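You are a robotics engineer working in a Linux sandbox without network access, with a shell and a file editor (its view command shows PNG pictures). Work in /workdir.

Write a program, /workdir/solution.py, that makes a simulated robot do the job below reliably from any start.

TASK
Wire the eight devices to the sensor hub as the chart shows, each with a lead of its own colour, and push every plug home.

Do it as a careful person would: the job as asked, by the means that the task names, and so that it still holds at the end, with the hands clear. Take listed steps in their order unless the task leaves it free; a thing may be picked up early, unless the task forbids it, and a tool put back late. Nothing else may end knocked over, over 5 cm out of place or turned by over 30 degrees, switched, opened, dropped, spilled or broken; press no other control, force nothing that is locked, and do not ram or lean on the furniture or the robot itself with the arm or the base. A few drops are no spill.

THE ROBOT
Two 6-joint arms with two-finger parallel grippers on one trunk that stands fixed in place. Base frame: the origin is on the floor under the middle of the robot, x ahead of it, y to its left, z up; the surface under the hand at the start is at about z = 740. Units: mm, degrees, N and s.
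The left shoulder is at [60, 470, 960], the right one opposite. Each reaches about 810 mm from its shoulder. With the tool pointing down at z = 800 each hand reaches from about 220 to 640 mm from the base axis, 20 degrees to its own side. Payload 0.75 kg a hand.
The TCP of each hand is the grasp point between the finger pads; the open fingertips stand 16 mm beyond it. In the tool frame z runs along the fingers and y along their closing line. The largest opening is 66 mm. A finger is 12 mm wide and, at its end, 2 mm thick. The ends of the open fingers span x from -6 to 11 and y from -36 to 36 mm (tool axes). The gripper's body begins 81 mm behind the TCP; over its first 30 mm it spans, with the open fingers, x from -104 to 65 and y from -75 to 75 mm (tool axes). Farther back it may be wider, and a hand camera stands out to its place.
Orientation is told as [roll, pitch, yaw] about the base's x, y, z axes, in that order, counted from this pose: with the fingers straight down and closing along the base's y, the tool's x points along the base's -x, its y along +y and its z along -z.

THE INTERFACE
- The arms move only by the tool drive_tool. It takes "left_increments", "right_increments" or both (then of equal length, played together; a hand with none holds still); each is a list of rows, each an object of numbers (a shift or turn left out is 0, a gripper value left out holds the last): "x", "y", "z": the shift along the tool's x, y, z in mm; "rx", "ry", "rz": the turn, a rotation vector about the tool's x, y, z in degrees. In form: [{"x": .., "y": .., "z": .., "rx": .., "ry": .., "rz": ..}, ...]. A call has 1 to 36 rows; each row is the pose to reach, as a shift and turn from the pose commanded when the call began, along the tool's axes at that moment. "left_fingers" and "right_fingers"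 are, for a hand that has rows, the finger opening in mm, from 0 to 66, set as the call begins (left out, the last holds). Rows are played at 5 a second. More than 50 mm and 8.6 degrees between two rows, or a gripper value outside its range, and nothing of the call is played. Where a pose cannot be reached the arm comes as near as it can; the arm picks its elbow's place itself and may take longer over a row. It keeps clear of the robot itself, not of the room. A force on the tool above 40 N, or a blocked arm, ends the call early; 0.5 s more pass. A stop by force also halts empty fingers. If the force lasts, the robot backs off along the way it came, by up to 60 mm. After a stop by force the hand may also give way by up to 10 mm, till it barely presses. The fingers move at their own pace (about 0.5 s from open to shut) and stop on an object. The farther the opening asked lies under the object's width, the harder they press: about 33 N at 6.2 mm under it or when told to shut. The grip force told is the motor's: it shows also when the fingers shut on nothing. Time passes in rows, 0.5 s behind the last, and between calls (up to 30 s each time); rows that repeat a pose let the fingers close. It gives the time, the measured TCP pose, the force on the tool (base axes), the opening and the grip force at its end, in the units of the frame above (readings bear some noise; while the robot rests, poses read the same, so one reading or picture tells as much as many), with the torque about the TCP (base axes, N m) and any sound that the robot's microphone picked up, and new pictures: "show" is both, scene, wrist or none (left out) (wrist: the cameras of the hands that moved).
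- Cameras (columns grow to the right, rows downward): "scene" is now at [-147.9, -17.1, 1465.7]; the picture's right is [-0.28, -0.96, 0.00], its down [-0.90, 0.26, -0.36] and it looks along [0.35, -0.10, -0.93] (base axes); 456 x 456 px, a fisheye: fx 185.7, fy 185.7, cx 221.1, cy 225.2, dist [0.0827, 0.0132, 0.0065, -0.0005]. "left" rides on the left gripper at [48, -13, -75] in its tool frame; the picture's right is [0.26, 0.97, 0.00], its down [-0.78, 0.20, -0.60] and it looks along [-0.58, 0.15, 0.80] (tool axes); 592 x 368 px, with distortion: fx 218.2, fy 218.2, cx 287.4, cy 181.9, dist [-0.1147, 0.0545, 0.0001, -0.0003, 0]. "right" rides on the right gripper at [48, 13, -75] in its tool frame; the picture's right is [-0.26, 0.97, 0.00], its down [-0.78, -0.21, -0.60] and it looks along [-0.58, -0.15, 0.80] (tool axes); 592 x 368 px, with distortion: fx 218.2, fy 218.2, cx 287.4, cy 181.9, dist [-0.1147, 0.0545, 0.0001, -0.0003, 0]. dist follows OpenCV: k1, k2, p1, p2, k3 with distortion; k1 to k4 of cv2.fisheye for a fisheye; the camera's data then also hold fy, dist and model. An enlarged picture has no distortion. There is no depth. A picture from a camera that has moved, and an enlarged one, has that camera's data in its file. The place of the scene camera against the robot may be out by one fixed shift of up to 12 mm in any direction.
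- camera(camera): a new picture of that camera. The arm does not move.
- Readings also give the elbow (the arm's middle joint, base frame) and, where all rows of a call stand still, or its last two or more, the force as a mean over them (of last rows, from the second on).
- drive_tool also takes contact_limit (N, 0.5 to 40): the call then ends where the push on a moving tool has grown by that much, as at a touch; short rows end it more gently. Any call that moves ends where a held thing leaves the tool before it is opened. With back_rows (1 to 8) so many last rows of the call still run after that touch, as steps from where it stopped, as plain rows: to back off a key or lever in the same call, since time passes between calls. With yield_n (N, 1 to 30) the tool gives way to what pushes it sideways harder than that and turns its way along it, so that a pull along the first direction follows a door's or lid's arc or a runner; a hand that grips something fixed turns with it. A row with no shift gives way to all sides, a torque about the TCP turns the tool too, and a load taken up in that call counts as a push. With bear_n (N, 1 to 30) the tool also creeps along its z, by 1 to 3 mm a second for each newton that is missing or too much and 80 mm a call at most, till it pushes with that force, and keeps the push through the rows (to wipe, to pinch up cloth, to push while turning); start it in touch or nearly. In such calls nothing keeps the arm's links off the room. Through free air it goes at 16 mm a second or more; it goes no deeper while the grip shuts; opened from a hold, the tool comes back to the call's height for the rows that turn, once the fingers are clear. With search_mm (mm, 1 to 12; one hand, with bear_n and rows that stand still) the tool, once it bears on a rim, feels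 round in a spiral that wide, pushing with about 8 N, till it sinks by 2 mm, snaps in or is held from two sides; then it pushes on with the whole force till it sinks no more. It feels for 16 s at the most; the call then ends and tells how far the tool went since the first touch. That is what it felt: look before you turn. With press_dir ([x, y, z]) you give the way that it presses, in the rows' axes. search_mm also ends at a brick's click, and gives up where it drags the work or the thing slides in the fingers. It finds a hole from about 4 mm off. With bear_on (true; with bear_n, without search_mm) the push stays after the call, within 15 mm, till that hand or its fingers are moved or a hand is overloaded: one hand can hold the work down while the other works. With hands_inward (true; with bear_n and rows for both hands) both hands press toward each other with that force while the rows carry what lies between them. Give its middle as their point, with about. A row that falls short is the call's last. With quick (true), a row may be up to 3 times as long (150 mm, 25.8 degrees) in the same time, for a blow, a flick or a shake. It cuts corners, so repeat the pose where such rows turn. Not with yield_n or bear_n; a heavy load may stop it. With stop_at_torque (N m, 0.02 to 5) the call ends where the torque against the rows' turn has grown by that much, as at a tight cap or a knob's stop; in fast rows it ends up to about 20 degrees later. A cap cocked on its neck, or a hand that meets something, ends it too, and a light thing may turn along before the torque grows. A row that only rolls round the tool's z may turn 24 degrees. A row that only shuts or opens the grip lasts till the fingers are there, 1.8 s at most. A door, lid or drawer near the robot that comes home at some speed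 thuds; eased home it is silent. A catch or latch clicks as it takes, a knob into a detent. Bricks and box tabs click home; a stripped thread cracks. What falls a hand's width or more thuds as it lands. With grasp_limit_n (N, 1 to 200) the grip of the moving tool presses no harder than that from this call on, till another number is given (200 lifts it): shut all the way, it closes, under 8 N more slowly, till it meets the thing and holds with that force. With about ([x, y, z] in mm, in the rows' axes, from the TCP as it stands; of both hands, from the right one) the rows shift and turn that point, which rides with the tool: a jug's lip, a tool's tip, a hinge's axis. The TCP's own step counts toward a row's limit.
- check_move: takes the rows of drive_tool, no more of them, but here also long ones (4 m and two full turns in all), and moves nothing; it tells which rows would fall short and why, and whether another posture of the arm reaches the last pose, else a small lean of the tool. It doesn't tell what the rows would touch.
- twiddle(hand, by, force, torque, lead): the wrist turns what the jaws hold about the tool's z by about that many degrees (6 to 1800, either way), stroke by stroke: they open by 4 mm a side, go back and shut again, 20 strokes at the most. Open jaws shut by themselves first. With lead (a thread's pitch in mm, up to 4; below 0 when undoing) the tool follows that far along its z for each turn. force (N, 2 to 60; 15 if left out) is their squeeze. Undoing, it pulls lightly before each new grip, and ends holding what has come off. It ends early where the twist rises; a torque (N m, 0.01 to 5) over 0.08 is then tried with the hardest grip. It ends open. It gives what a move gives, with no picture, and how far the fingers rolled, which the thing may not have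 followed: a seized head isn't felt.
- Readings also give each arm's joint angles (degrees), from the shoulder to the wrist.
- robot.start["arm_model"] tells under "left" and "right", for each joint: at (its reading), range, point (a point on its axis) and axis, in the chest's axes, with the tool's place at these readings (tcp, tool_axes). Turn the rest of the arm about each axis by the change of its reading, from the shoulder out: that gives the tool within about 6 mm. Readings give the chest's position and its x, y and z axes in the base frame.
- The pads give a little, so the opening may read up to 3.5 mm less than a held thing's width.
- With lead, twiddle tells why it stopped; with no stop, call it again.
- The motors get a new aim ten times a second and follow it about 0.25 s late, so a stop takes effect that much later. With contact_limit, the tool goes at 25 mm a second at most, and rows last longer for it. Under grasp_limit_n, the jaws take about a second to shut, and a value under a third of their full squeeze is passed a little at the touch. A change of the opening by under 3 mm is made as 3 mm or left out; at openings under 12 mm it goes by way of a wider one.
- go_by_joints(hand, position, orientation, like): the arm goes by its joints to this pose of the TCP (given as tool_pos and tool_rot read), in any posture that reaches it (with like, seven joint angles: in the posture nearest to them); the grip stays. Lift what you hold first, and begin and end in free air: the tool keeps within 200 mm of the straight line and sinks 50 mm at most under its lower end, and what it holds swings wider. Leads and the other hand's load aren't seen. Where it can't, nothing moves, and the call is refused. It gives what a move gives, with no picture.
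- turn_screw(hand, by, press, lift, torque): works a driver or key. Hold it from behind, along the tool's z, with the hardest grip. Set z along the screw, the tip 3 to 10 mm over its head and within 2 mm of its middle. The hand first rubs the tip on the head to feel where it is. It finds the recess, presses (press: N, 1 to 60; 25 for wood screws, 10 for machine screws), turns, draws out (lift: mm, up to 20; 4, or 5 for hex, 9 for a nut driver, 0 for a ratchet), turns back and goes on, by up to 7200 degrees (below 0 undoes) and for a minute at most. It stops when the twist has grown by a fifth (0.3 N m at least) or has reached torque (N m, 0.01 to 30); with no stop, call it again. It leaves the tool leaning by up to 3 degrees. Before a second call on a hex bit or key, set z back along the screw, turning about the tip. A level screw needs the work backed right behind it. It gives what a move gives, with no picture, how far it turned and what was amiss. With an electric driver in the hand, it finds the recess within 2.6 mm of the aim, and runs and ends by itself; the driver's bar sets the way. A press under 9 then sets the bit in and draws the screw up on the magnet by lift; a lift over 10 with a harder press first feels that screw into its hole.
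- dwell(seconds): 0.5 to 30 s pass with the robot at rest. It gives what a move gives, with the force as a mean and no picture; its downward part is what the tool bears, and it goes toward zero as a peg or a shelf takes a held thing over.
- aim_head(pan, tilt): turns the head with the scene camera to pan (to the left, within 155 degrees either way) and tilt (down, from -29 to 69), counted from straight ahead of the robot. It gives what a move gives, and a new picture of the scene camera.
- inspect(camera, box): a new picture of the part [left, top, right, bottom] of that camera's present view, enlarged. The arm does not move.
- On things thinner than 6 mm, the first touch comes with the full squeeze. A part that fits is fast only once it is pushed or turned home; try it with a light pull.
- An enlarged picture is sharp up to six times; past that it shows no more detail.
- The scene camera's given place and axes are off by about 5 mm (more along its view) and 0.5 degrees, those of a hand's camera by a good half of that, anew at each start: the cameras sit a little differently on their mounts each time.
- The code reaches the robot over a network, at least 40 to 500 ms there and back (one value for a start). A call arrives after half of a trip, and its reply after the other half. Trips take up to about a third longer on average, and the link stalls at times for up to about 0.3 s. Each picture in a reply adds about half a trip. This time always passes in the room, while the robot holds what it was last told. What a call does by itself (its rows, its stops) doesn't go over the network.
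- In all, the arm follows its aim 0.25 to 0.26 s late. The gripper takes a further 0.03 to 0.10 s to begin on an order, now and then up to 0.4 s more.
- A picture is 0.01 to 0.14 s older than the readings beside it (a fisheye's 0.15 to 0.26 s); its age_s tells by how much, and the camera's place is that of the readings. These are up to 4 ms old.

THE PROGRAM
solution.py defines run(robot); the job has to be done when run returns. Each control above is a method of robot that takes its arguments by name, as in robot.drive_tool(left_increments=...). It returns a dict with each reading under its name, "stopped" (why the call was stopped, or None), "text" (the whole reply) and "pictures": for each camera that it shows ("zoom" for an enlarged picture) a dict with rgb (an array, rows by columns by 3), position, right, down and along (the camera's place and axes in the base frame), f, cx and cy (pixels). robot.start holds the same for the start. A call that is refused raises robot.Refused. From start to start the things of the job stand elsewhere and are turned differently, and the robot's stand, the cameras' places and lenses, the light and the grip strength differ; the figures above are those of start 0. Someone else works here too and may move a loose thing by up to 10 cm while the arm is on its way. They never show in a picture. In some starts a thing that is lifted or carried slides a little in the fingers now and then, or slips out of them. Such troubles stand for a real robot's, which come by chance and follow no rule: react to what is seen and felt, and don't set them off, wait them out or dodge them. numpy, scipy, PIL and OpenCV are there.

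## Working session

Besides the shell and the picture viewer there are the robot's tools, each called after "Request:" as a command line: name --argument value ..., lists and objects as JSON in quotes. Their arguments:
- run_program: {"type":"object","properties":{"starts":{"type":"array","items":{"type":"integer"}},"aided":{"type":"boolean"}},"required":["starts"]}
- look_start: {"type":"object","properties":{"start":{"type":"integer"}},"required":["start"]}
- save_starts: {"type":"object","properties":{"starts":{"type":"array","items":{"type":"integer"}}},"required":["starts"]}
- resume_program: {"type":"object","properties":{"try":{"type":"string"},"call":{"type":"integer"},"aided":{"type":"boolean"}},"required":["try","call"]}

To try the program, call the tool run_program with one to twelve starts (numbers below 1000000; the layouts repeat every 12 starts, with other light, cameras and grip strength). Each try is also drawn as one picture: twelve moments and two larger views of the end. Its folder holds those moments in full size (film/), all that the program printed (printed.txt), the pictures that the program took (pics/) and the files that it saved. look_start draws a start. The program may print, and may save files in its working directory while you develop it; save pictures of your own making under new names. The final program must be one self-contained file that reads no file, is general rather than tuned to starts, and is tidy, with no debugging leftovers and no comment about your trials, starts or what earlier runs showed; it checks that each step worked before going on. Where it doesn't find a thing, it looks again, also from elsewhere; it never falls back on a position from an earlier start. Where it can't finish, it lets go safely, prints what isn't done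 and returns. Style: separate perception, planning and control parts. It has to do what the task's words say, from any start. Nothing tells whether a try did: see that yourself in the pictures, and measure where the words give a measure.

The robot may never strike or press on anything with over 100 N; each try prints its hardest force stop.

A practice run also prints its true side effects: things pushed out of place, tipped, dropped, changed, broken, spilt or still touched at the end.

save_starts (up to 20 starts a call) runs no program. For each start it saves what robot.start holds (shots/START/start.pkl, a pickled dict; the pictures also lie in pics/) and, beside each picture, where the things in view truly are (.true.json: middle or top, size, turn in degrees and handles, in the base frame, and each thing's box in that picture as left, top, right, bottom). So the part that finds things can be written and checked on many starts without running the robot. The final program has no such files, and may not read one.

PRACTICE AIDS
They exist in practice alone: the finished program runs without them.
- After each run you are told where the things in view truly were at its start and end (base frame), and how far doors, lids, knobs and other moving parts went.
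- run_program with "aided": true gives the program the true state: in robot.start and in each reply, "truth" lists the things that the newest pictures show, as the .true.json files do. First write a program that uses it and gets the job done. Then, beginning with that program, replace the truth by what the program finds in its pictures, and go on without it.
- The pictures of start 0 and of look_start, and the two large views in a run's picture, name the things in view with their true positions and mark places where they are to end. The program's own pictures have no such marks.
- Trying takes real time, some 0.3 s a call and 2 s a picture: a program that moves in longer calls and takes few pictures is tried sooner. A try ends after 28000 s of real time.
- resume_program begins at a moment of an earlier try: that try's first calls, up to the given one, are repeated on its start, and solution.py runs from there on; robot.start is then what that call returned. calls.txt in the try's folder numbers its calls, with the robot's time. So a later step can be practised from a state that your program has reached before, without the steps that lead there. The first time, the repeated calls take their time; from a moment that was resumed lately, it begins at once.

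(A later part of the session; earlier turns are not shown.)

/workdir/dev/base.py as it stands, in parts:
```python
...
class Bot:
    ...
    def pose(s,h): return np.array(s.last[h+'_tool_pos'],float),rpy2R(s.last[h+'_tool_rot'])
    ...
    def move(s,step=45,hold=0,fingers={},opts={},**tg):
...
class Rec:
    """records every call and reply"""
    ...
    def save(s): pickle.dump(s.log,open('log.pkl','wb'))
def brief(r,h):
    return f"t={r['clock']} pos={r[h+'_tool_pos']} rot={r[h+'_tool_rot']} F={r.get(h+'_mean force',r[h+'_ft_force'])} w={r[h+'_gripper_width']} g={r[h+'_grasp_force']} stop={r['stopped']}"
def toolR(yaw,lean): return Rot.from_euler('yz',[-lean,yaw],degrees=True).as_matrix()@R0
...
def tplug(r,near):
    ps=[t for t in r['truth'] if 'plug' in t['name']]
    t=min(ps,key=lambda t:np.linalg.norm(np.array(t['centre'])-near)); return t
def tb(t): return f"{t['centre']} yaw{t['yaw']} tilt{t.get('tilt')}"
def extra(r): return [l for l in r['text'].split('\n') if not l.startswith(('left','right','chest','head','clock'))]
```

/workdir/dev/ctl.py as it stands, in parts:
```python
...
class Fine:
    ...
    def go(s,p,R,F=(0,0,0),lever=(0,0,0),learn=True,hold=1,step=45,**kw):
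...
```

```bash
cd /workdir; ls; ls dev; cat dev/base.py; cat dev/kin.py; cat dev/ctl.py; cat dev/cam.py; cat dev/mont.py
```

```text
dev
pics
runs
shots
solution.py
start0
base.py
cam.py
ctl.py
kin.py
mont.py
t1.py
t2.py
t3.py
t4.py
t5.py
t6.py
t7.py
t8.py
t9.py
import json, math, pickle, time
import numpy as np, cv2
from scipy.spatial.transform import Rotation as Rot
R0=np.diag([-1.,1,-1])
def rpy2R(r): return Rot.from_euler('xyz',r,degrees=True).as_matrix()@R0
def R2rpy(R): return Rot.from_matrix(R@R0).as_euler('xyz',degrees=True)
class Bot:
    def __init__(s,robot):
        s.r=robot; s.last=robot.start
        s.cmd={h:(np.array(robot.start[h+'_tool_pos'],float),rpy2R(robot.start[h+'_tool_rot'])) for h in('left','right')}
    def pose(s,h): return np.array(s.last[h+'_tool_pos'],float),rpy2R(s.last[h+'_tool_rot'])
    def rows(s,h,p,R,n):
        p0,Ra=s.cmd[h]
        d=Ra.T@(np.array(p,float)-p0); w=Rot.from_matrix(Ra.T@R).as_rotvec(degrees=True)
        return [dict(zip(('x','y','z','rx','ry','rz'),map(float,np.r_[d,w]*(i+1)/n))) for i in range(n)]
    def need(s,h,p,R,step=45,ang=8):
        p0,Ra=s.cmd[h]
        return max(1,math.ceil(np.linalg.norm(np.array(p)-p0)/step),math.ceil(np.degrees(Rot.from_matrix(Ra.T@R).magnitude())/ang))
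    def move(s,step=45,hold=0,fingers={},opts={},**tg):
        n=max(s.need(h,*t,step=step) for h,t in tg.items())
        kw={}
        for h,t in tg.items():
            rows=s.rows(h,*t,n); kw[h+'_increments']=rows+[rows[-1]]*hold
        for h,f in fingers.items(): kw[h+'_fingers']=f
        s.last=s.r.drive_tool(**kw,**opts)
        for h,t in tg.items(): s.cmd[h]=(np.array(t[0],float),t[1])
        return s.last
class Rec:
    """records every call and reply"""
    def __init__(s,robot): s._r=robot; s.start=robot.start; s.Refused=robot.Refused; s.log=[('start',{},robot.start)]
    def __getattr__(s,n):
        f=getattr(s._r,n)
        def g(**k):
            r=f(**k); s.log.append((n,k,r)); return r
        return g
    def save(s): pickle.dump(s.log,open('log.pkl','wb'))
def brief(r,h):
    return f"t={r['clock']} pos={r[h+'_tool_pos']} rot={r[h+'_tool_rot']} F={r.get(h+'_mean force',r[h+'_ft_force'])} w={r[h+'_gripper_width']} g={r[h+'_grasp_force']} stop={r['stopped']}"
def toolR(yaw,lean): return Rot.from_euler('yz',[-lean,yaw],degrees=True).as_matrix()@R0
def settle(b,h,p,R,n=2,**kw):
    p=np.array(p,float); r=b.move(**{h:(p,R)},hold=2,**kw)
    for i in range(n):
        e=p-b.pose(h)[0]
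        if np.linalg.norm(e)<1: break
        r=b.move(**{h:(b.cmd[h][0]+e,R)},hold=1)
    return r
def tplug(r,near):
    ps=[t for t in r['truth'] if 'plug' in t['name']]
    t=min(ps,key=lambda t:np.linalg.norm(np.array(t['centre'])-near)); return t
def tb(t): return f"{t['centre']} yaw{t['yaw']} tilt{t.get('tilt')}"
def extra(r): return [l for l in r['text'].split('\n') if not l.startswith(('left','right','chest','head','clock'))]
JI=[0,1,3,4,5,6]
def fk(h,q):
    m=A[h]; R=np.eye(3); t=np.zeros(3); ax=[];pt=[]
    for j,a in zip(JI,q):
        w=R@np.array(m['axis'][j])/np.linalg.norm(m['axis'][j]); p=R@m['point'][j]+t; ax.append(w); pt.append(p)
        D=Rot.from_rotvec(w*np.radians(a-m['at'][j])).as_matrix(); R=D@R; t=D@(t-p)+p
    p=R@m['tcp']+t; J=np.array([np.r_[np.cross(w,p-o),w] for w,o in zip(ax,pt)]).T
    return p+[0,0,960],R@np.array(m['tool_axes']).T,J
def ik(h,q,p,R):
    q=np.array(q,float)
    for i in range(8):
        p1,R1,J=fk(h,q); q+=np.degrees(np.linalg.solve(J,np.r_[p-p1,Rot.from_matrix(R@R1.T).as_rotvec()]))
    return q
KJ=np.array([1.2,4.6,4.5,1.0,2.3,.6])
class Fine:
    def __init__(s,b,h):
        s.b=b; s.h=h
        s.x=np.array([[0,.23],[-.5,.72],[.15,.45],[0,.1],[0,.05],[0,.08]]); s.P=np.array([np.diag([.3,.1])**2]*6)
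    def q(s): return np.array(s.b.last[s.h+'_joint angles'])[JI]
    def dq(s,J,a,b): return np.degrees(np.linalg.solve(J,np.r_[a[0]-b[0],Rot.from_matrix(a[1]@b[1].T).as_rotvec()]))
    def go(s,p,R,F=(0,0,0),lever=(0,0,0),learn=True,hold=1,step=45,**kw):
        b,h=s.b,s.h; m=b.pose(h); p=np.array(p,float); q=s.q(); J0=fk(h,q)[2]; q1=ik(h,q,p,R); J=fk(h,q1)[2]
        d=s.dq((J+J0)/2,(p,R),m); e=s.dq(J0,b.cmd[h],m)
        edge=s.x[:,0]+np.sign(d)*s.x[:,1]; held=np.clip(e,s.x[:,0]-s.x[:,1],s.x[:,0]+s.x[:,1])
        a=np.clip(np.abs(d)/.05,0,1); F=np.array(F,float)
        lead=a*edge+(1-a)*held+J.T@np.r_[F/1000,np.cross(lever,F)/1000]/KJ
        t=J@np.radians(lead)
        r=b.move(**{h:(p+t[:3],Rot.from_rotvec(t[3:]).as_matrix()@R)},hold=hold,step=step,**kw)
        m1=b.pose(h); mv=s.dq(J,m1,m); e=s.dq(J,b.cmd[h],m1); s.e=e
        if learn:
            far=np.linalg.norm(m1[0]-m[0])
            for j in range(6):
                s.P[j]+=np.diag([.03**2+(.004*far)**2,(.001*far)**2])
                if abs(mv[j])>.06 or j>2:
                    H=np.array([1,np.sign(mv[j])]); K=s.P[j]@H/(H@s.P[j]@H+.07**2); s.x[j]+=K*(e[j]-H@s.x[j]); s.P[j]-=np.outer(K,H@s.P[j])
        return r
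import numpy as np,cv2
def proj(c,P):
    P=np.asarray(P,float); M=np.array([c['right'],c['down'],c['along']]); q=(P-np.array(c['position']))@M.T
    x,y=q[...,0]/q[...,2],q[...,1]/q[...,2]
    m=c.get('model')
    if m=='fisheye':
        r=np.hypot(q[...,0],q[...,1]); th=np.arctan2(r,q[...,2]); k=c['dist']; td=th*(1+k[0]*th**2+k[1]*th**4+k[2]*th**6+k[3]*th**8)
        x,y=q[...,0]/np.maximum(r,1e-9)*td,q[...,1]/np.maximum(r,1e-9)*td
    elif m=='radial':
        k1,k2,p1,p2,k3=c['dist']; r2=x*x+y*y; g=1+k1*r2+k2*r2*r2+k3*r2**3
        x,y=x*g+2*p1*x*y+p2*(r2+2*x*x),y*g+p1*(r2+2*y*y)+2*p2*x*y
    return np.stack([c['f']*x+c['cx'],c.get('fy',c['f'])*y+c['cy']],-1)
def ray(c,uv):
    uv=np.asarray(uv,float); sh=uv.shape[:-1]
    K=np.array([[c['f'],0,c['cx']],[0,c.get('fy',c['f']),c['cy']],[0,0,1.]])
    m=c.get('model'); p=uv.reshape(-1,1,2)
    if m=='fisheye': n=cv2.fisheye.undistortPoints(p,K,np.array(c['dist'],float))
    elif m=='radial': n=cv2.undistortPointsIter(p,K,np.array(c['dist'],float),None,None,(3,40,1e-8))
    else: n=(p-[c['cx'],c['cy']])/c['f']
    d=np.concatenate([n.reshape(*sh,2),np.ones((*sh,1))],-1)@np.array([c['right'],c['down'],c['along']])
    return d/np.linalg.norm(d,axis=-1,keepdims=True)
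def onplane(c,uv,ax,v):
    d=ray(c,uv); p=np.array(c['position']); return p+d*((v-p[ax])/d[...,ax])[...,None]
def warp(c,P,interp=cv2.INTER_LINEAR):
    uv=proj(c,P).astype(np.float32); im=cv2.remap(c['rgb'],uv[...,0],uv[...,1],interp,borderValue=0)
    h,w=c['rgb'].shape[:2]; ok=(uv[...,0]>1)&(uv[...,0]<w-2)&(uv[...,1]>1)&(uv[...,1]<h-2)&((P-c['position'])@c['along']>1)
    return im,ok
import sys,cv2,numpy as np
# usage: mont.py out cols scale files...
out,cols,sc=sys.argv[1],int(sys.argv[2]),float(sys.argv[3])
ims=[]
for f in sys.argv[4:]:
    rot=f.endswith(':r'); f=f[:-2] if rot else f
    im=cv2.imread(f)
    if rot: im=im[::-1,::-1].copy()
    im=cv2.resize(im,None,fx=sc,fy=sc,interpolation=cv2.INTER_CUBIC if sc>=1 else cv2.INTER_AREA)
    cv2.putText(im,f.split('/')[-1][:-4],(3,12),0,0.4,(0,255,0),1); ims.append(im)
H=max(i.shape[0] for i in ims);W=max(i.shape[1] for i in ims)
rows=(len(ims)+cols-1)//cols
M=np.zeros((rows*H,cols*W,3),np.uint8)
for k,i in enumerate(ims): M[k//cols*H:k//cols*H+i.shape[0],k%cols*W:k%cols*W+i.shape[1]]=i
cv2.imwrite(out,M)
```

```bash
cd /workdir; cat dev/t3.py; cat dev/t4.py; cat dev/t5.py; tail -60 solution.py
```

```text
import sys; sys.path.insert(0,'dev')
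from cam import *; import pickle,time
from scipy import ndimage as ndi
from scipy.optimize import least_squares
from scipy.spatial.transform import Rotation as Rot
def radius(s):
    return np.interp(s,[-45,-27.6,-27.5,-16.6,-16.5,-15,6.3,6.5,17.5,17.6,27.5,27.6],[2.2,2.2,3,4.9,6,7.4,7.4,6.9,6.9,4,4,0])
def templ(a,n=44):
    X,Y=-np.mgrid[-n:n+1,-n:n+1].astype(float); s=X*np.cos(a)+Y*np.sin(a); t=-X*np.sin(a)+Y*np.cos(a)
    ins=np.clip(radius(s)-np.abs(t)+.5,0,1)*(s<27.6)
    m=(np.abs(t)<13)&(s>-40)&(s<34)
    w=m*np.where((s>6.5)&(ins>0),.6,1.)
    T=ins-(ins*w).sum()/w.sum()
    return (T*w).astype(np.float32),w.astype(np.float32),np.sqrt((T*T*w).sum())
def detect(M,xs,ys):
    f=M.astype(np.float32); g=np.log(f.max(2)+12)
    best=np.zeros(g.shape,np.float32)-1; ba=np.zeros(g.shape)
    g=g-g.mean()
    for a in np.radians(np.arange(0,360,6)):
        T,w,n=templ(a)
        c=cv2.filter2D(g,-1,T); m=cv2.filter2D(g,-1,w); v=cv2.filter2D(g*g,-1,w)-m*m/w.sum()
        sc=c/n/np.sqrt(v+w.sum()*.05**2); u=sc>best; best[u]=sc[u]; ba[u]=a
    out=[]
    for i,j in zip(*np.nonzero((best==ndi.maximum_filter(best,17))&(best>.55))): out.append((xs[i],ys[j],np.degrees(ba[i,j]),best[i,j]))
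    return np.array(sorted(out,key=lambda p:-p[3]))
if __name__=='__main__':
  out=[]
  for s in range(12):
    L=pickle.load(open(f'runs/004_start{s}/log.pkl','rb'))
    Z=[r['pictures']['zoom'] for r in L[3:]]
    ys=np.arange(560,-560,-1.); xs=np.arange(560,220,-1.)
    X,Y=np.meshgrid(xs,ys,indexing='ij'); P=np.stack([X,Y,X*0+747.5],-1)
    M=np.zeros(X.shape+(3,),np.uint8)
    for z in Z:
        im,ok=warp(z,P); M[ok]=im[ok]
    t=time.time(); D=detect(M,xs,ys); print(s,round(time.time()-t,1),len(D),D[:20,3].round(2)[[0,12,13,14,15]],D[16:19,3].round(2))
    T={}
    for r in L:
        for t in r.get('truth',[]):
            if 'plug' in t['name']: T[tuple(t['centre'])]=t
    T=np.array(list(T)); 
    d=D[:16,:2]; j=np.argmin(np.linalg.norm(T[:,None,:2]-d,axis=2),1); e=d[j]-T[:,:2]; med=np.median(e,0)
    j=np.argmin(np.linalg.norm(T[:,None,:2]+med-d,axis=2),1); e=d[j]-T[:,:2]
    A=np.c_[np.ones(len(T)),T[:,0]-450,T[:,1]]; k=np.linalg.lstsq(A,e,rcond=None)[0]; print('   ',len(T),k.T.round(3).ravel(),(e-A@k).std(0).round(2))
    M=M[...,::-1].copy()
    for x,y,a,sc in D[:18]:
        p=(int(560-y),int(560-x)); cv2.arrowedLine(M,p,(int(p[0]-30*np.sin(np.radians(a))),int(p[1]-30*np.cos(np.radians(a)))),(0,0,255),1)
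    if s in(1,9,11): out.append(M)
  cv2.imwrite('/tmp/m.png',np.vstack(out))
import sys; sys.path.insert(0,'dev')
from cam import *; import pickle,time
from scipy import ndimage as ndi
from scipy.optimize import least_squares
from scipy.spatial.transform import Rotation as Rot
ZS=780.
HY=np.r_[405,335,265,195,126-36*np.arange(8),-195,-265,-335,-405]
def moved(c,v):
    R=Rot.from_rotvec(v[3:],degrees=True).as_matrix(); d=dict(c); d['position']=c['position']+v[:3]
    for k in('right','down','along'): d[k]=R@c[k]
    return d
def mosaic(Z,P):
    M=np.zeros(P.shape[:2]+(3,),np.uint8)
    for z in Z:
        im,ok=warp(z,P,cv2.INTER_CUBIC); M[ok]=im[ok]
    return M
def face(ys,zs,x=0):
    Zz,Y=np.meshgrid(zs,ys,indexing='ij'); return np.stack([Y*0+x,Y,Zz],-1)
def holes(c,guess):
    out=[]
    for k,y in enumerate(HY):
        o=np.arange(-16,16.01,.25); P=face(y-o,ZS-o); im,ok=warp(c,P,cv2.INTER_CUBIC)
        if not ok.all(): continue
        g=im.max(2).astype(np.float32); rr=np.hypot(*np.mgrid[-36:37,-36:37]/4); T=np.clip((rr-4.7)*2+.5,0,1).astype(np.float32)
        sc=cv2.matchTemplate(g,T,cv2.TM_CCOEFF_NORMED); i,j=np.unravel_index(sc.argmax(),sc.shape)
        if sc.max()>.7 and 0<i<56 and 0<j<56:
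            di=(sc[i+1,j]-sc[i-1,j])/2/(2*sc[i,j]-sc[i+1,j]-sc[i-1,j]); dj=(sc[i,j+1]-sc[i,j-1])/2/(2*sc[i,j]-sc[i,j+1]-sc[i,j-1])
            out.append((k,proj(c,np.array([0,y-(j+dj-28)/4,ZS-(i+di-28)/4]))))
    return out
def headcal(s,y0,x0):
    L=pickle.load(open(f'runs/004_start{s}/log.pkl','rb'))
    Z=[r['pictures']['zoom'] for r in L[3:6]]
    v=np.array([-x0,-y0,-12.,0,0,0])
    for it in range(3):
        ob=[(z,k,uv) for z in Z[1:] for k,uv in holes(moved(z,v),0)]
        f=lambda w:np.r_[np.concatenate([proj(moved(z,w),np.array([0,HY[k],ZS]))-uv for z,k,uv in ob])/.2,w[3:]/.4]
        r=least_squares(f,v,loss='soft_l1'); v=r.x
    e=np.array([(k,*(onplane(moved(z,v),uv,0,0)[1:]-[HY[k],ZS])) for z,k,uv in ob])
    return [moved(z,v) for z in Z],v,e
if __name__=='__main__':
    E=[]
    for s,y0,x0 in [(0,-1.5,541),(1,-13,546),(2,-18,553),(3,-1.5,542),(6,8,544),(7,6,551),(9,6,544),(10,8,547),(11,9,538)]:
        Z,v,e=headcal(s,y0,x0); print(s,v.round(1),len(e)); E.append(e)
        if s==0: M=mosaic(Z,face(np.arange(450,-450,-1/3),ZS+np.arange(70,-30,-1/3)))
    E=np.vstack(E)
    for k in range(16): print(k,E[E[:,0]==k][:,1:].mean(0).round(2),end=' ')
    M=M[...,::-1].copy()
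    for z in range(-20,70,10): M[(70-z)*3,::3]=(0,255,0)
    cv2.imwrite('/tmp/m.png',np.vstack([M[:,:1350],M[:,1350:]]))
import sys; sys.path.insert(0,'dev')
from t4 import *
np.set_printoptions(suppress=True,linewidth=200)
S=2.; ys=np.arange(470,-470,-1/S); zs=ZS+np.arange(90,-50,-1/S); PF=face(ys,zs)
def peak(sc):
    i,j=np.unravel_index(sc.argmax(),sc.shape)
    if not(0<i<sc.shape[0]-1 and 0<j<sc.shape[1]-1): return None
    di=(sc[i+1,j]-sc[i-1,j])/2/(2*sc[i,j]-sc[i+1,j]-sc[i-1,j]+1e-9); dj=(sc[i,j+1]-sc[i,j-1])/2/(2*sc[i,j]-sc[i,j+1]-sc[i,j-1]+1e-9)
    return i+di,j+dj,sc[i,j]
def patches():
    out=[]
    for k,y in enumerate(HY):
        out.append((y,ZS,9,9) if not 4<=k<12 else (y,ZS,13,13))
        if 4<=k<12: out+= [(y,ZS+24,12,8),(y,ZS+36,12,8)]
        else:
            for dy in(-19,0,19):
                for dz in(26,43): out.append((y+dy,ZS+dz,10,9))
    return out
PA=patches()
def grey(M): return np.sqrt(M.max(2).astype(np.float32)*.3+M.min(2)*.7+4).astype(np.float32)
def locate(c,ref,rng=30):
    v=np.zeros(6); shift=np.zeros(2); n=0
    for it,r in enumerate((rng,7,3,2)):
        cc=moved(c,v); im,ok=warp(cc,PF,cv2.INTER_CUBIC); g=grey(im); R=int(r*S); maps=[]
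        for y,z,a,b in PA:
            j=int(round((470-y)*S)); i=int(round((ZS+90-z)*S)); a=int(a*S); b=int(b*S)
            if not ok[i-b:i+b+1,j-a:j+a+1].all(): continue
            d=np.array([0,y,z])-cc['position']; 
            if d[0]/np.linalg.norm(d)<.4: continue
            maps.append((y,z,cv2.matchTemplate(g[i-b-R:i+b+R+1,j-a-R:j+a+R+1],ref[i-b:i+b+1,j-a:j+a+1],cv2.TM_CCOEFF_NORMED)))
        if not maps: return None
        if it==0:
            tot=sum(ndi.maximum_filter(np.maximum(m-.55,0),9) for y,z,m in maps); tot=ndi.gaussian_filter(tot,2); i,j=np.unravel_index(tot.argmax(),tot.shape)
            v[1]+=(j-R)/S; v[2]+=(i-R)/S; continue
        ob=[]
        for y,z,m in maps:
            p=peak(m)
            if p and p[2]>(.7 if it==1 else .85): ob.append(([0,y,z],proj(cc,np.array([0,y-(p[1]-R)/S,z-(p[0]-R)/S]))))
        if len(ob)<4: return None
        P=np.array([o[0] for o in ob],float); U=np.array([o[1] for o in ob])
        f=lambda w:np.r_[(proj(moved(c,w),P)-U).ravel()/.3*218/c['f'],w[:3]/30,w[3:]/8]
        r=least_squares(f,v,loss='soft_l1'); v=r.x
    e=(proj(moved(c,v),P)-U); sd=np.sqrt(np.diag(np.linalg.inv(r.jac.T@r.jac)))
    return v,len(P),np.median(np.linalg.norm(e,axis=1)),sd,P,U
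if __name__=='__main__':
    Z,v,e=headcal(0,-38,542); print(v,len(e),e[:,1:].std(0)); ref=grey(mosaic(Z,PF))
    for run in('005','006'):
      L=pickle.load(open(f'runs/{run}_start0/log.pkl','rb'))
      for h in('left','right'):
        for n,k,r in L[1:]:
            c=r['pictures'].get(h)
            if c is None: continue
            o=locate(moved(c,np.array([-547,30,0,0,0,0.])),ref)
            if o: print(h[0],r[h+'_tool_pos'],r[h+'_tool_rot'],o[0].round(1),o[1],round(o[2],2),o[3].round(1))
def tplug(r,near):
    ps=[t for t in r['truth'] if 'plug' in t['name']]
    t=min(ps,key=lambda t:np.linalg.norm(np.array(t['centre'])-near)); return t
def tb(t): return f"{t['centre']} yaw{t['yaw']} tilt{t.get('tilt')}"
def extra(r): return [l for l in r['text'].split('\n') if not l.startswith(('left','right','chest','head','clock'))]
JI=[0,1,3,4,5,6]
def fk(h,q):
    m=A[h]; R=np.eye(3); t=np.zeros(3); ax=[];pt=[]
    for j,a in zip(JI,q):
        w=R@np.array(m['axis'][j])/np.linalg.norm(m['axis'][j]); p=R@m['point'][j]+t; ax.append(w); pt.append(p)
        D=Rot.from_rotvec(w*np.radians(a-m['at'][j])).as_matrix(); R=D@R; t=D@(t-p)+p
    p=R@m['tcp']+t; J=np.array([np.r_[np.cross(w,p-o),w] for w,o in zip(ax,pt)]).T
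    return p+[0,0,960],R@np.array(m['tool_axes']).T,J
def ik(h,q,p,R):
    q=np.array(q,float)
    for i in range(8):
        p1,R1,J=fk(h,q); q+=np.degrees(np.linalg.solve(J,np.r_[p-p1,Rot.from_matrix(R@R1.T).as_rotvec()]))
    return q
KJ=np.array([1.2,4.6,4.5,1.0,2.3,.6])
class Fine:
    def __init__(s,b,h):
        s.b=b; s.h=h
        s.x=np.array([[0,.23],[-.5,.72],[.15,.45],[0,.1],[0,.05],[0,.08]]); s.P=np.array([np.diag([.3,.1])**2]*6)
    def q(s): return np.array(s.b.last[s.h+'_joint angles'])[JI]
    def dq(s,J,a,b): return np.degrees(np.linalg.solve(J,np.r_[a[0]-b[0],Rot.from_matrix(a[1]@b[1].T).as_rotvec()]))
    def go(s,p,R,F=(0,0,0),lever=(0,0,0),learn=True,hold=1,step=45,**kw):
        b,h=s.b,s.h; m=b.pose(h); p=np.array(p,float); q=s.q(); J0=fk(h,q)[2]; q1=ik(h,q,p,R); J=fk(h,q1)[2]
        d=s.dq((J+J0)/2,(p,R),m); e=s.dq(J0,b.cmd[h],m)
        edge=s.x[:,0]+np.sign(d)*s.x[:,1]; held=np.clip(e,s.x[:,0]-s.x[:,1],s.x[:,0]+s.x[:,1])
        a=np.clip(np.abs(d)/.05,0,1); F=np.array(F,float)
        lead=a*edge+(1-a)*held+J.T@np.r_[F/1000,np.cross(lever,F)/1000]/KJ
        t=J@np.radians(lead)
        r=b.move(**{h:(p+t[:3],Rot.from_rotvec(t[3:]).as_matrix()@R)},hold=hold,step=step,**kw)
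        m1=b.pose(h); mv=s.dq(J,m1,m); e=s.dq(J,b.cmd[h],m1); s.e=e
        if learn:
            far=np.linalg.norm(m1[0]-m[0])
            for j in range(6):
                s.P[j]+=np.diag([.03**2+(.004*far)**2,(.001*far)**2])
                if abs(mv[j])>.06 or j>2:
                    H=np.array([1,np.sign(mv[j])]); K=s.P[j]@H/(H@s.P[j]@H+.07**2); s.x[j]+=K*(e[j]-H@s.x[j]); s.P[j]-=np.outer(K,H@s.P[j])
        return r
def run(robot):
    global A
    A=pickle.load(open('/workdir/shots/0/start.pkl','rb'))['arm_model']
    robot=Rec(robot); b=Bot(robot); h='left'; f=open('out.txt','w'); c=Fine(b,h)
    def say(s=''):
        r=b.last; print(len(robot.log)-1,s,brief(r,h)[:-10 if not r['stopped'] else None],tb(tplug(r,b.pose(h)[0])),c.e.round(1),extra(r),file=f,flush=True)
    R=toolR(1,20); b.cmd[h]=(np.array([460.,205,810]),toolR(0,20)); off=[]
    for p in([480,165,800],[490,163,793],[494,163,793],[497.3,162.5,793.4],[500.6,163.3,792.6]):
        c.go(p,R); say(p); off.append(tplug(b.last,p)['centre']-b.pose(h)[0])
    off=np.mean(off[1:],0); print(off,file=f)
    for dy,dz in((0,0),(1,0),(-1,0),(0,1),(0,-1),(2,0),(-2,0),(0,2),(0,-2)):
        P=np.array([518,165+dy,780+dz])-off; out=[]
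        for x in(-14,-8,-4,-2,0,2,4):
            c.go(P+[x,0,0],R,learn=x<0); out.append((b.pose(h)[0]-P+[0,dy,dz]).round(1).tolist())
        print((dy,dz),out,b.last['left_ft_force'],extra(b.last),file=f,flush=True)
        if (dy,dz)==(0,0): robot.inspect(camera=h,box=[235,100,355,220])
        c.go(b.pose(h)[0]+[-9,0,0],R,learn=False,step=4)
    print(c.x.round(2).tolist(),file=f)
    robot.save()
```

View /workdir/start0/pics/000_scene.png

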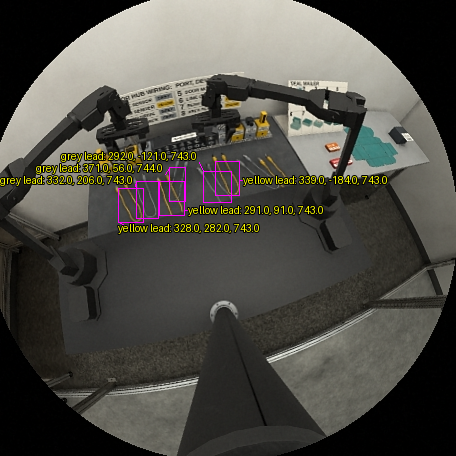

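```bash
cd /workdir; ls runs/011_start0 runs/011_start0/pics runs/011_start0/film; cat runs/011_start0/out.txt; cat runs/007_start0/calls.txt | head -40
```

```text
runs/011_start0:
calls.txt
film
film.png
log.pkl
out.txt
pics
printed.txt
solution.py

runs/011_start0/film:
00_21s.png
01_33s.png
02_44s.png
03_49s.png
04_60s.png
05_72s.png
06_83s.png
07_94s.png
08_106s.png
09_112s.png
10_125s.png
11_137s.png

runs/011_start0/pics:
025_zoom.json
025_zoom.png
041_zoom.json
041_zoom.png
1 [480, 165, 800] t=29.5 pos=[476.9, 163.5, 799.8] rot=[-0.2, -19.9, 0.7] F=[-8.9, 8.8, 2.3] w=13.3 g=33.1 [486.0, 165.0, 787.0] yaw-90.0 tilt90 [-0.   0.5 -0.8 -0.1  0.4  0.2] []
2 [490, 163, 793] t=30.8 pos=[490.9, 165.8, 792.9] rot=[-0.2, -20.1, 1.3] F=[-10.0, 7.2, 1.5] w=13.3 g=32.9 [500.0, 167.0, 780.0] yaw-89.0 tilt90 [-0.1  0.7 -1.3 -0.   0.9 -0.1] []
3 [494, 163, 793] t=32.1 pos=[494.7, 162.6, 793.0] rot=[-0.2, -20.1, 1.3] F=[-10.5, 8.0, 2.6] w=13.3 g=32.9 [504.0, 164.0, 780.0] yaw-89.0 tilt90 [-0.   0.6 -1.1 -0.   0.8 -0.3] []
4 [497.3, 162.5, 793.4] t=33.5 pos=[497.4, 161.8, 793.1] rot=[0.5, -19.9, 0.6] F=[-10.5, 8.7, 2.1] w=13.3 g=32.9 [506.0, 164.0, 780.0] yaw-90.0 tilt89 [-0.3  0.3 -0.6  0.1  0.2 -0. ] []
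5 [500.6, 163.3, 792.6] t=34.8 pos=[500.1, 162.7, 792.8] rot=[0.1, -19.8, 0.8] F=[-10.3, 7.2, 2.8] w=13.3 g=33.1 [509.0, 164.0, 780.0] yaw-90.0 tilt89 [-0.2  0.4 -0.7 -0.2  0.1  0.2] []
[  8.975   1.525 -12.95 ]
(0, 0) [[-11.9, 1.7, 0.0], [-9.1, -0.1, -0.2], [-4.3, -0.4, -0.4], [-1.7, -0.8, 0.0], [-0.4, 0.2, 0.5], [0.4, -1.4, -0.4], [0.4, -1.7, -0.5]] [-12.5, 8.6, 1.5] []
(1, 0) [[-12.5, 3.4, -0.2], [-8.4, 1.3, 0.3], [-4.4, 0.7, 0.9], [-3.1, 1.8, -0.5], [-0.6, 0.7, -0.1], [0.2, 0.5, -1.1], [0.1, 0.0, -2.2]] [-15.3, 9.1, 3.9] []
(-1, 0) [[-13.8, 0.0, -1.0], [-8.6, -1.3, -0.7], [-4.8, -0.4, -0.6], [-2.1, 0.2, -0.2], [-0.1, -1.3, 0.2], [-0.0, -1.7, -0.7], [0.3, -2.3, -1.8]] [-14.0, 9.9, 2.7] []
(0, 1) [[-13.1, -0.3, 1.3], [-6.8, -0.3, 1.8], [-4.5, -1.3, 0.9], [-1.7, -0.4, 0.3], [-0.6, -0.4, 0.8], [0.9, -0.5, 1.4], [1.4, -0.6, 1.3]] [-17.2, 11.1, 5.8] []
(0, -1) [[-13.3, -0.5, -1.2], [-7.0, -0.2, -0.9], [-4.4, -0.1, -0.5], [-1.9, 0.0, -0.8], [-0.1, 0.2, -1.5], [0.1, -0.6, -2.4], [0.4, -1.1, -3.1]] [-14.2, 8.6, 4.0] []
(2, 0) [[-14.3, 2.9, -0.4], [-8.0, 2.6, 0.2], [-4.2, 2.4, -0.2], [-1.5, 2.4, -1.2], [0.1, 1.4, 0.1], [0.2, 1.1, -0.4], [0.3, 1.0, -0.4]] [-15.1, 10.1, 3.4] []
(-2, 0) [[-14.2, -1.9, 0.2], [-7.4, -1.4, -0.2], [-4.1, -2.9, 0.1], [-1.7, -1.6, 0.5], [-0.2, -2.7, -0.2], [-0.1, -3.0, -0.6], [0.1, -3.8, -1.8]] [-13.8, 9.2, 2.6] []
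(0, 2) [[-14.5, 0.0, 1.6], [-8.5, -0.1, 2.3], [-4.3, -1.1, 2.3], [-2.2, -0.7, 1.8], [0.8, -0.2, 1.5], [1.5, -0.3, 1.3], [2.0, -0.2, 1.4]] [-13.8, 9.4, 4.2] []
(0, -2) [[-13.7, -0.1, -2.5], [-7.1, 0.3, -2.9], [-4.9, -0.7, -2.7], [-2.0, -1.1, -1.4], [-0.1, 0.5, -2.4], [-0.0, 0.3, -2.6], [-0.0, -0.6, -3.8]] [-12.3, 7.4, 3.7] []
[[-0.06, 0.25], [-0.5, 0.77], [0.02, 0.5], [-0.04, 0.04], [-0.02, 0.04], [-0.11, 0.2]]
1 2.9 s drive_tool
2 6.2 s drive_tool
3 7.5 s drive_tool
4 7.9 s camera
5 8.4 s inspect
6 11.8 s drive_tool
7 13.3 s drive_tool
8 14.6 s drive_tool
9 15.9 s drive_tool
10 16.3 s camera
11 16.8 s inspect
12 18.5 s drive_tool
13 19.8 s drive_tool
14 21.1 s drive_tool
15 21.5 s camera
16 23.3 s drive_tool
17 25.3 s drive_tool
18 27.2 s drive_tool
19 27.8 s inspect
20 29.7 s drive_tool
21 31.0 s drive_tool
22 32.3 s drive_tool
23 32.7 s camera
24 33.2 s inspect
25 35.1 s drive_tool
26 36.4 s drive_tool
27 37.6 s drive_tool
28 38.0 s camera
29 38.6 s inspect
30 40.4 s aim_head
31 41.0 s inspect
```

```bash
cd /workdir; cat > dev/e1.py <<'EOF'
def run(robot):
    global A
    A=pickle.load(open('/workdir/shots/0/start.pkl','rb'))['arm_model']
    robot=Rec(robot); b=Bot(robot); h='left'; f=open('out.txt','w'); c=Fine(b,h)
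    def say(s=''):
        r=b.last; print(len(robot.log)-1,s,brief(r,h)[:-10 if not r['stopped'] else None],r[h+'_moment'],tb(tplug(r,b.pose(h)[0])),c.e.round(1),extra(r),file=f,flush=True)
    R=toolR(1,20); b.cmd[h]=(np.array([460.,205,810]),toolR(0,20)); off=[]
    for p in([480,165,800],[490,163,793],[494,163,794],[497.3,163,794.5]):
        c.go(p,R); say(p)
    off=np.array([8.975,1.525,-12.95])
    P=np.array([518,164.7,781.8])-off
    for x in(-8,-4,-2,0,2):
        c.go(P+[x,0,0],R,learn=x<0); say((x,(b.pose(h)[0]-P).round(1)))
    robot.inspect(camera=h,box=[235,100,355,220])
    for x,F in((3,3),(4,6),(5,9),(6,12),(7,15),(8,18),(9,21),(10,24)):
        c.go(P+[x,0,0],R,learn=False,F=(F,0,0),lever=(36,1.5,-13)); say((x,F,(b.pose(h)[0]-P).round(1)))
        if b.last['stopped']: break
    robot.inspect(camera=h,box=[235,100,355,220])
    c.go(b.pose(h)[0],R,learn=False); say('relax')
    b.move(**{h:b.cmd[h]},hold=3,fingers={h:22}); say('open')
    c.go(b.pose(h)[0]+[-10,0,30],R,learn=False,step=10); say('up')
    robot.inspect(camera=h,box=[235,100,355,220])
    robot.camera(camera=h)
    robot.save()
EOF
cat dev/base.py dev/kin.py dev/ctl.py dev/e1.py > solution.py
```

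```text
(no output)
```

Request:
resume_program --try "007_start0" --call 19 --aided true

```text
start 0: the program ran to its end; ended at 58 s after 24 calls; force stops 0; side effects: none; picture: runs/012_start0/film.png
truly, at the start (base frame, mm): yellow lead middle [328.0, 282.0, 743.0]; yellow plug middle [436.0, 346.0, 747.0], turned -70.0 degrees; yellow plug middle [452.0, 303.0, 747.0], turned -70.0 degrees; grey lead middle [332.0, 206.0, 743.0]; grey plug middle [452.0, 251.0, 747.0], turned -80.0 degrees; grey plug middle [460.0, 206.0, 747.0], turned -80.0 degrees; yellow lead middle [291.0, 91.0, 743.0]; yellow plug middle [413.0, 134.0, 747.0], turned -81.0 degrees; yellow plug middle [421.0, 89.0, 747.0], turned -81.0 degrees; grey lead middle [371.0, 56.0, 744.0]; grey lead middle [292.0, -121.0, 743.0]; grey plug middle [408.0, -67.0, 747.0], turned -73.0 degrees; grey plug middle [420.0, -111.0, 747.0], turned -80.0 degrees; yellow lead middle [339.0, -184.0, 743.0]; yellow plug middle [467.0, -152.0, 747.0], turned -85.0 degrees; yellow plug middle [465.0, -197.0, 747.0], turned -86.0 degrees
truly, at the end (base frame, mm): yellow lead middle [328.0, 282.0, 743.0]; yellow plug middle [436.0, 346.0, 747.0], turned -70.0 degrees; yellow plug middle [452.0, 303.0, 747.0], turned -70.0 degrees; grey lead middle [397.0, 173.0, 752.0]; grey plug middle [506.0, 241.0, 747.0], turned -69.0 degrees; grey plug middle [528.0, 165.0, 782.0], turned -90.0 degrees; yellow lead middle [291.0, 91.0, 743.0]; yellow plug middle [413.0, 134.0, 747.0], turned -81.0 degrees; yellow plug middle [421.0, 89.0, 747.0], turned -81.0 degrees; grey lead middle [371.0, 56.0, 744.0]; grey plug middle [494.0, 31.0, 747.0], turned -111.0 degrees; grey plug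 middle [478.0, -11.0, 747.0], turned -114.0 degrees; grey lead middle [292.0, -121.0, 743.0]; grey plug middle [408.0, -67.0, 747.0], turned -73.0 degrees; yellow lead middle [339.0, -184.0, 743.0]; grey lead middle [306.0, -346.0, 743.0]
```

```bash
cd /workdir; cat runs/012_start0/out.txt; ls runs/012_start0/pics; python3 dev/mont.py /tmp/m.png 2 1 $(ls runs/012_start0/pics/*.png | sed 's/$/:r/')
```

```text
1 [480, 165, 800] t=29.5 pos=[477.2, 163.1, 799.4] rot=[-0.2, -20.0, 0.7] F=[-9.0, 8.6, 2.2] w=13.3 g=33.1 [0.03, -0.09, -0.13] [486.0, 165.0, 787.0] yaw-90.0 tilt90 [-0.1  0.4 -0.8  0.1  0.5  0. ] []
2 [490, 163, 793] t=30.8 pos=[490.5, 165.9, 793.4] rot=[-0.1, -19.8, 1.3] F=[-8.3, 6.0, 2.3] w=13.3 g=32.9 [0.02, 0.1, 0.09] [499.0, 168.0, 780.0] yaw-89.0 tilt89 [-0.1  0.6 -1.1 -0.3  0.5  0.2] []
3 [494, 163, 794] t=32.1 pos=[494.9, 163.6, 793.7] rot=[0.3, -19.9, 1.1] F=[-9.3, 8.4, 2.2] w=13.3 g=32.8 [-0.17, -0.02, 0.1] [504.0, 166.0, 781.0] yaw-89.0 tilt89 [ 0.   0.3 -0.6 -0.2  0.   0.1] []
4 [497.3, 163, 794.5] t=33.4 pos=[497.7, 161.1, 795.2] rot=[-0.2, -19.9, 1.3] F=[-10.6, 7.7, 2.0] w=13.3 g=32.8 [-0.08, -0.1, 0.04] [506.0, 163.0, 782.0] yaw-89.0 tilt89 [-0.2  0.3 -0.3 -0.5 -0.2  0.1] []
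5 (-8, array([-8. , -1.2,  0.1])) t=34.8 pos=[501.0, 162.0, 794.9] rot=[-0.2, -19.9, 1.4] F=[-10.7, 7.7, 2.2] w=13.3 g=33.1 [-0.05, -0.11, 0.05] [510.0, 164.0, 782.0] yaw-89.0 tilt89 [-0.3  0.3 -0.3 -0.5 -0.2 -0.1] []
6 (-4, array([-4.9, -0.1, -0.1])) t=36.0 pos=[504.1, 163.1, 794.6] rot=[0.1, -20.0, 0.8] F=[-10.5, 8.1, 2.2] w=13.3 g=33.1 [-0.14, -0.06, 0.11] [513.0, 165.0, 782.0] yaw-90.0 tilt90 [-0.3  0.4 -0.6 -0.3  0.   0. ] []
7 (-2, array([-2. ,  0.1, -0.9])) t=37.3 pos=[507.0, 163.3, 793.9] rot=[0.2, -20.1, 0.6] F=[-11.0, 7.6, 2.2] w=13.3 g=33.0 [-0.06, -0.11, 0.01] [516.0, 165.0, 781.0] yaw-90.0 tilt90 [-0.3  0.3 -0.6 -0.1  0.2  0.1] []
8 (0, array([ 0.1,  0.1, -0.2])) t=38.6 pos=[509.1, 163.3, 794.5] rot=[0.2, -20.1, 0.7] F=[-9.9, 7.9, 1.4] w=13.3 g=32.9 [-0.06, -0.07, 0.04] [518.0, 165.0, 781.0] yaw-90.0 tilt90 [-0.3  0.3 -0.6 -0.1  0.1  0.1] []
9 (2, array([0.6, 0. , 0.1])) t=40.0 pos=[509.6, 163.2, 794.9] rot=[0.3, -19.9, 0.7] F=[-13.2, 8.7, 3.9] w=13.3 g=33.2 [-0.03, -0.17, 0.08] [518.0, 165.0, 782.0] yaw-90.0 tilt90 [-0.4  0.4 -0.7 -0.2 -0.2  0.1] []
11 (3, 3, array([3. , 0.1, 0. ])) t=41.8 pos=[512.0, 163.3, 794.8] rot=[0.1, -20.1, 0.9] F=[-7.2, 3.3, 4.0] w=13.3 g=33.1 [0.06, 0.22, 0.16] [520.0, 165.0, 782.0] yaw-90.0 tilt90 [-1.1  0.3 -0.8 -0.5 -0.2 -0.1] []
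12 (4, 6, array([3.4, 0.4, 0.1])) t=43.1 pos=[512.4, 163.6, 794.9] rot=[0.0, -20.0, 0.8] F=[-17.2, 8.5, 1.3] w=13.3 g=33.3 [0.01, 0.02, 0.04] [521.0, 165.0, 782.0] yaw-90.0 tilt90 [-1.8  0.3 -1.2 -1.  -0.1  0.2] []
13 (5, 9, array([5.5, 0.8, 0.4])) t=44.4 pos=[514.5, 164.0, 795.1] rot=[-0.1, -20.1, 0.7] F=[-18.8, 7.7, 0.9] w=13.3 g=33.0 [-0.26, 0.08, -0.07] [523.0, 165.0, 782.0] yaw-90.0 tilt90 [-2.4  0.2 -1.4 -1.4 -0.1  0.5] []
14 (6, 12, array([6.1, 0.8, 0. ])) t=45.7 pos=[515.1, 164.0, 794.8] rot=[0.0, -20.1, 0.8] F=[-20.5, 6.8, 1.7] w=13.3 g=32.4 [-0.23, 0.19, 0.05] [523.0, 165.0, 782.0] yaw-90.0 tilt90 [-3.1  0.1 -1.6 -1.5 -0.3  0.2] []
15 (7, 15, array([7.6, 1. , 0. ])) t=47.0 pos=[516.6, 164.2, 794.8] rot=[0.2, -20.0, 0.7] F=[-27.4, 9.8, 3.0] w=13.3 g=32.9 [-0.19, -0.08, 0.0] [524.0, 165.0, 782.0] yaw-90.0 tilt90 [-4.  -0.1 -1.5 -1.9 -0.8  0.3] []
16 (8, 18, array([11.7,  1.3,  0. ])) t=48.3 pos=[520.7, 164.5, 794.8] rot=[-0.2, -20.2, 1.1] F=[-28.7, 6.6, 1.0] w=13.3 g=33.1 [-0.21, -0.04, -0.06] [529.0, 165.0, 782.0] yaw-90.0 tilt90 [-4.4 -0.4 -1.3 -2.4 -0.8  0.4] ['heard: snap']
17 (9, 21, array([11.7,  1.6,  0.2])) t=49.6 pos=[520.7, 164.8, 795.0] rot=[0.0, -20.1, 0.8] F=[-22.2, 0.7, -8.0] w=13.3 g=33.4 [-0.26, 0.12, -0.08] [529.0, 165.0, 782.0] yaw-90.0 tilt90 [-5.1 -1.9 -0.7 -2.6 -1.   0.6] []
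18 (10, 24, array([12. ,  1.5,  0.2])) t=50.9 pos=[521.0, 164.7, 795.0] rot=[-0.2, -19.8, 1.3] F=[-38.8, 10.4, -1.8] w=13.3 g=33.2 [-0.26, -0.05, -0.18] [529.0, 165.0, 782.0] yaw-90.0 tilt90 [-5.8 -1.1 -1.8 -3.3 -1.4  0.5] []
20 relax t=52.9 pos=[520.3, 163.3, 795.4] rot=[-0.1, -20.0, 0.9] F=[11.1, -8.3, -4.3] w=13.3 g=32.8 [0.09, 0.14, 0.04] [528.0, 165.0, 782.0] yaw-90.0 tilt90 [-0.2 -1.1  0.4 -0.3 -0.1  0.1] []
21 open t=54.6 pos=[519.9, 164.4, 795.5] rot=[0.2, -19.8, 0.8] F=[6.37, -4.73, -4.3] w=22.3 g=0.0 [-0.12, 0.03, 0.0] [528.0, 165.0, 782.0] yaw-90.0 tilt90 [-0.2 -1.1  0.4 -0.3 -0.1  0.1] []
22 up t=56.5 pos=[512.5, 166.7, 826.9] rot=[0.0, -20.2, 1.2] F=[10.7, -8.2, -4.2] w=22.3 g=0.0 [0.0, -0.12, 0.02] [528.0, 165.0, 782.0] yaw-90.0 tilt90 [ 0.2 -1.1  0.5 -0.2  0.   0.1] []
025_zoom.json
025_zoom.png
037_zoom.json
037_zoom.png
048_zoom.json
048_zoom.png
053_zoom.json
053_zoom.png
054_left.json
054_left.png
```

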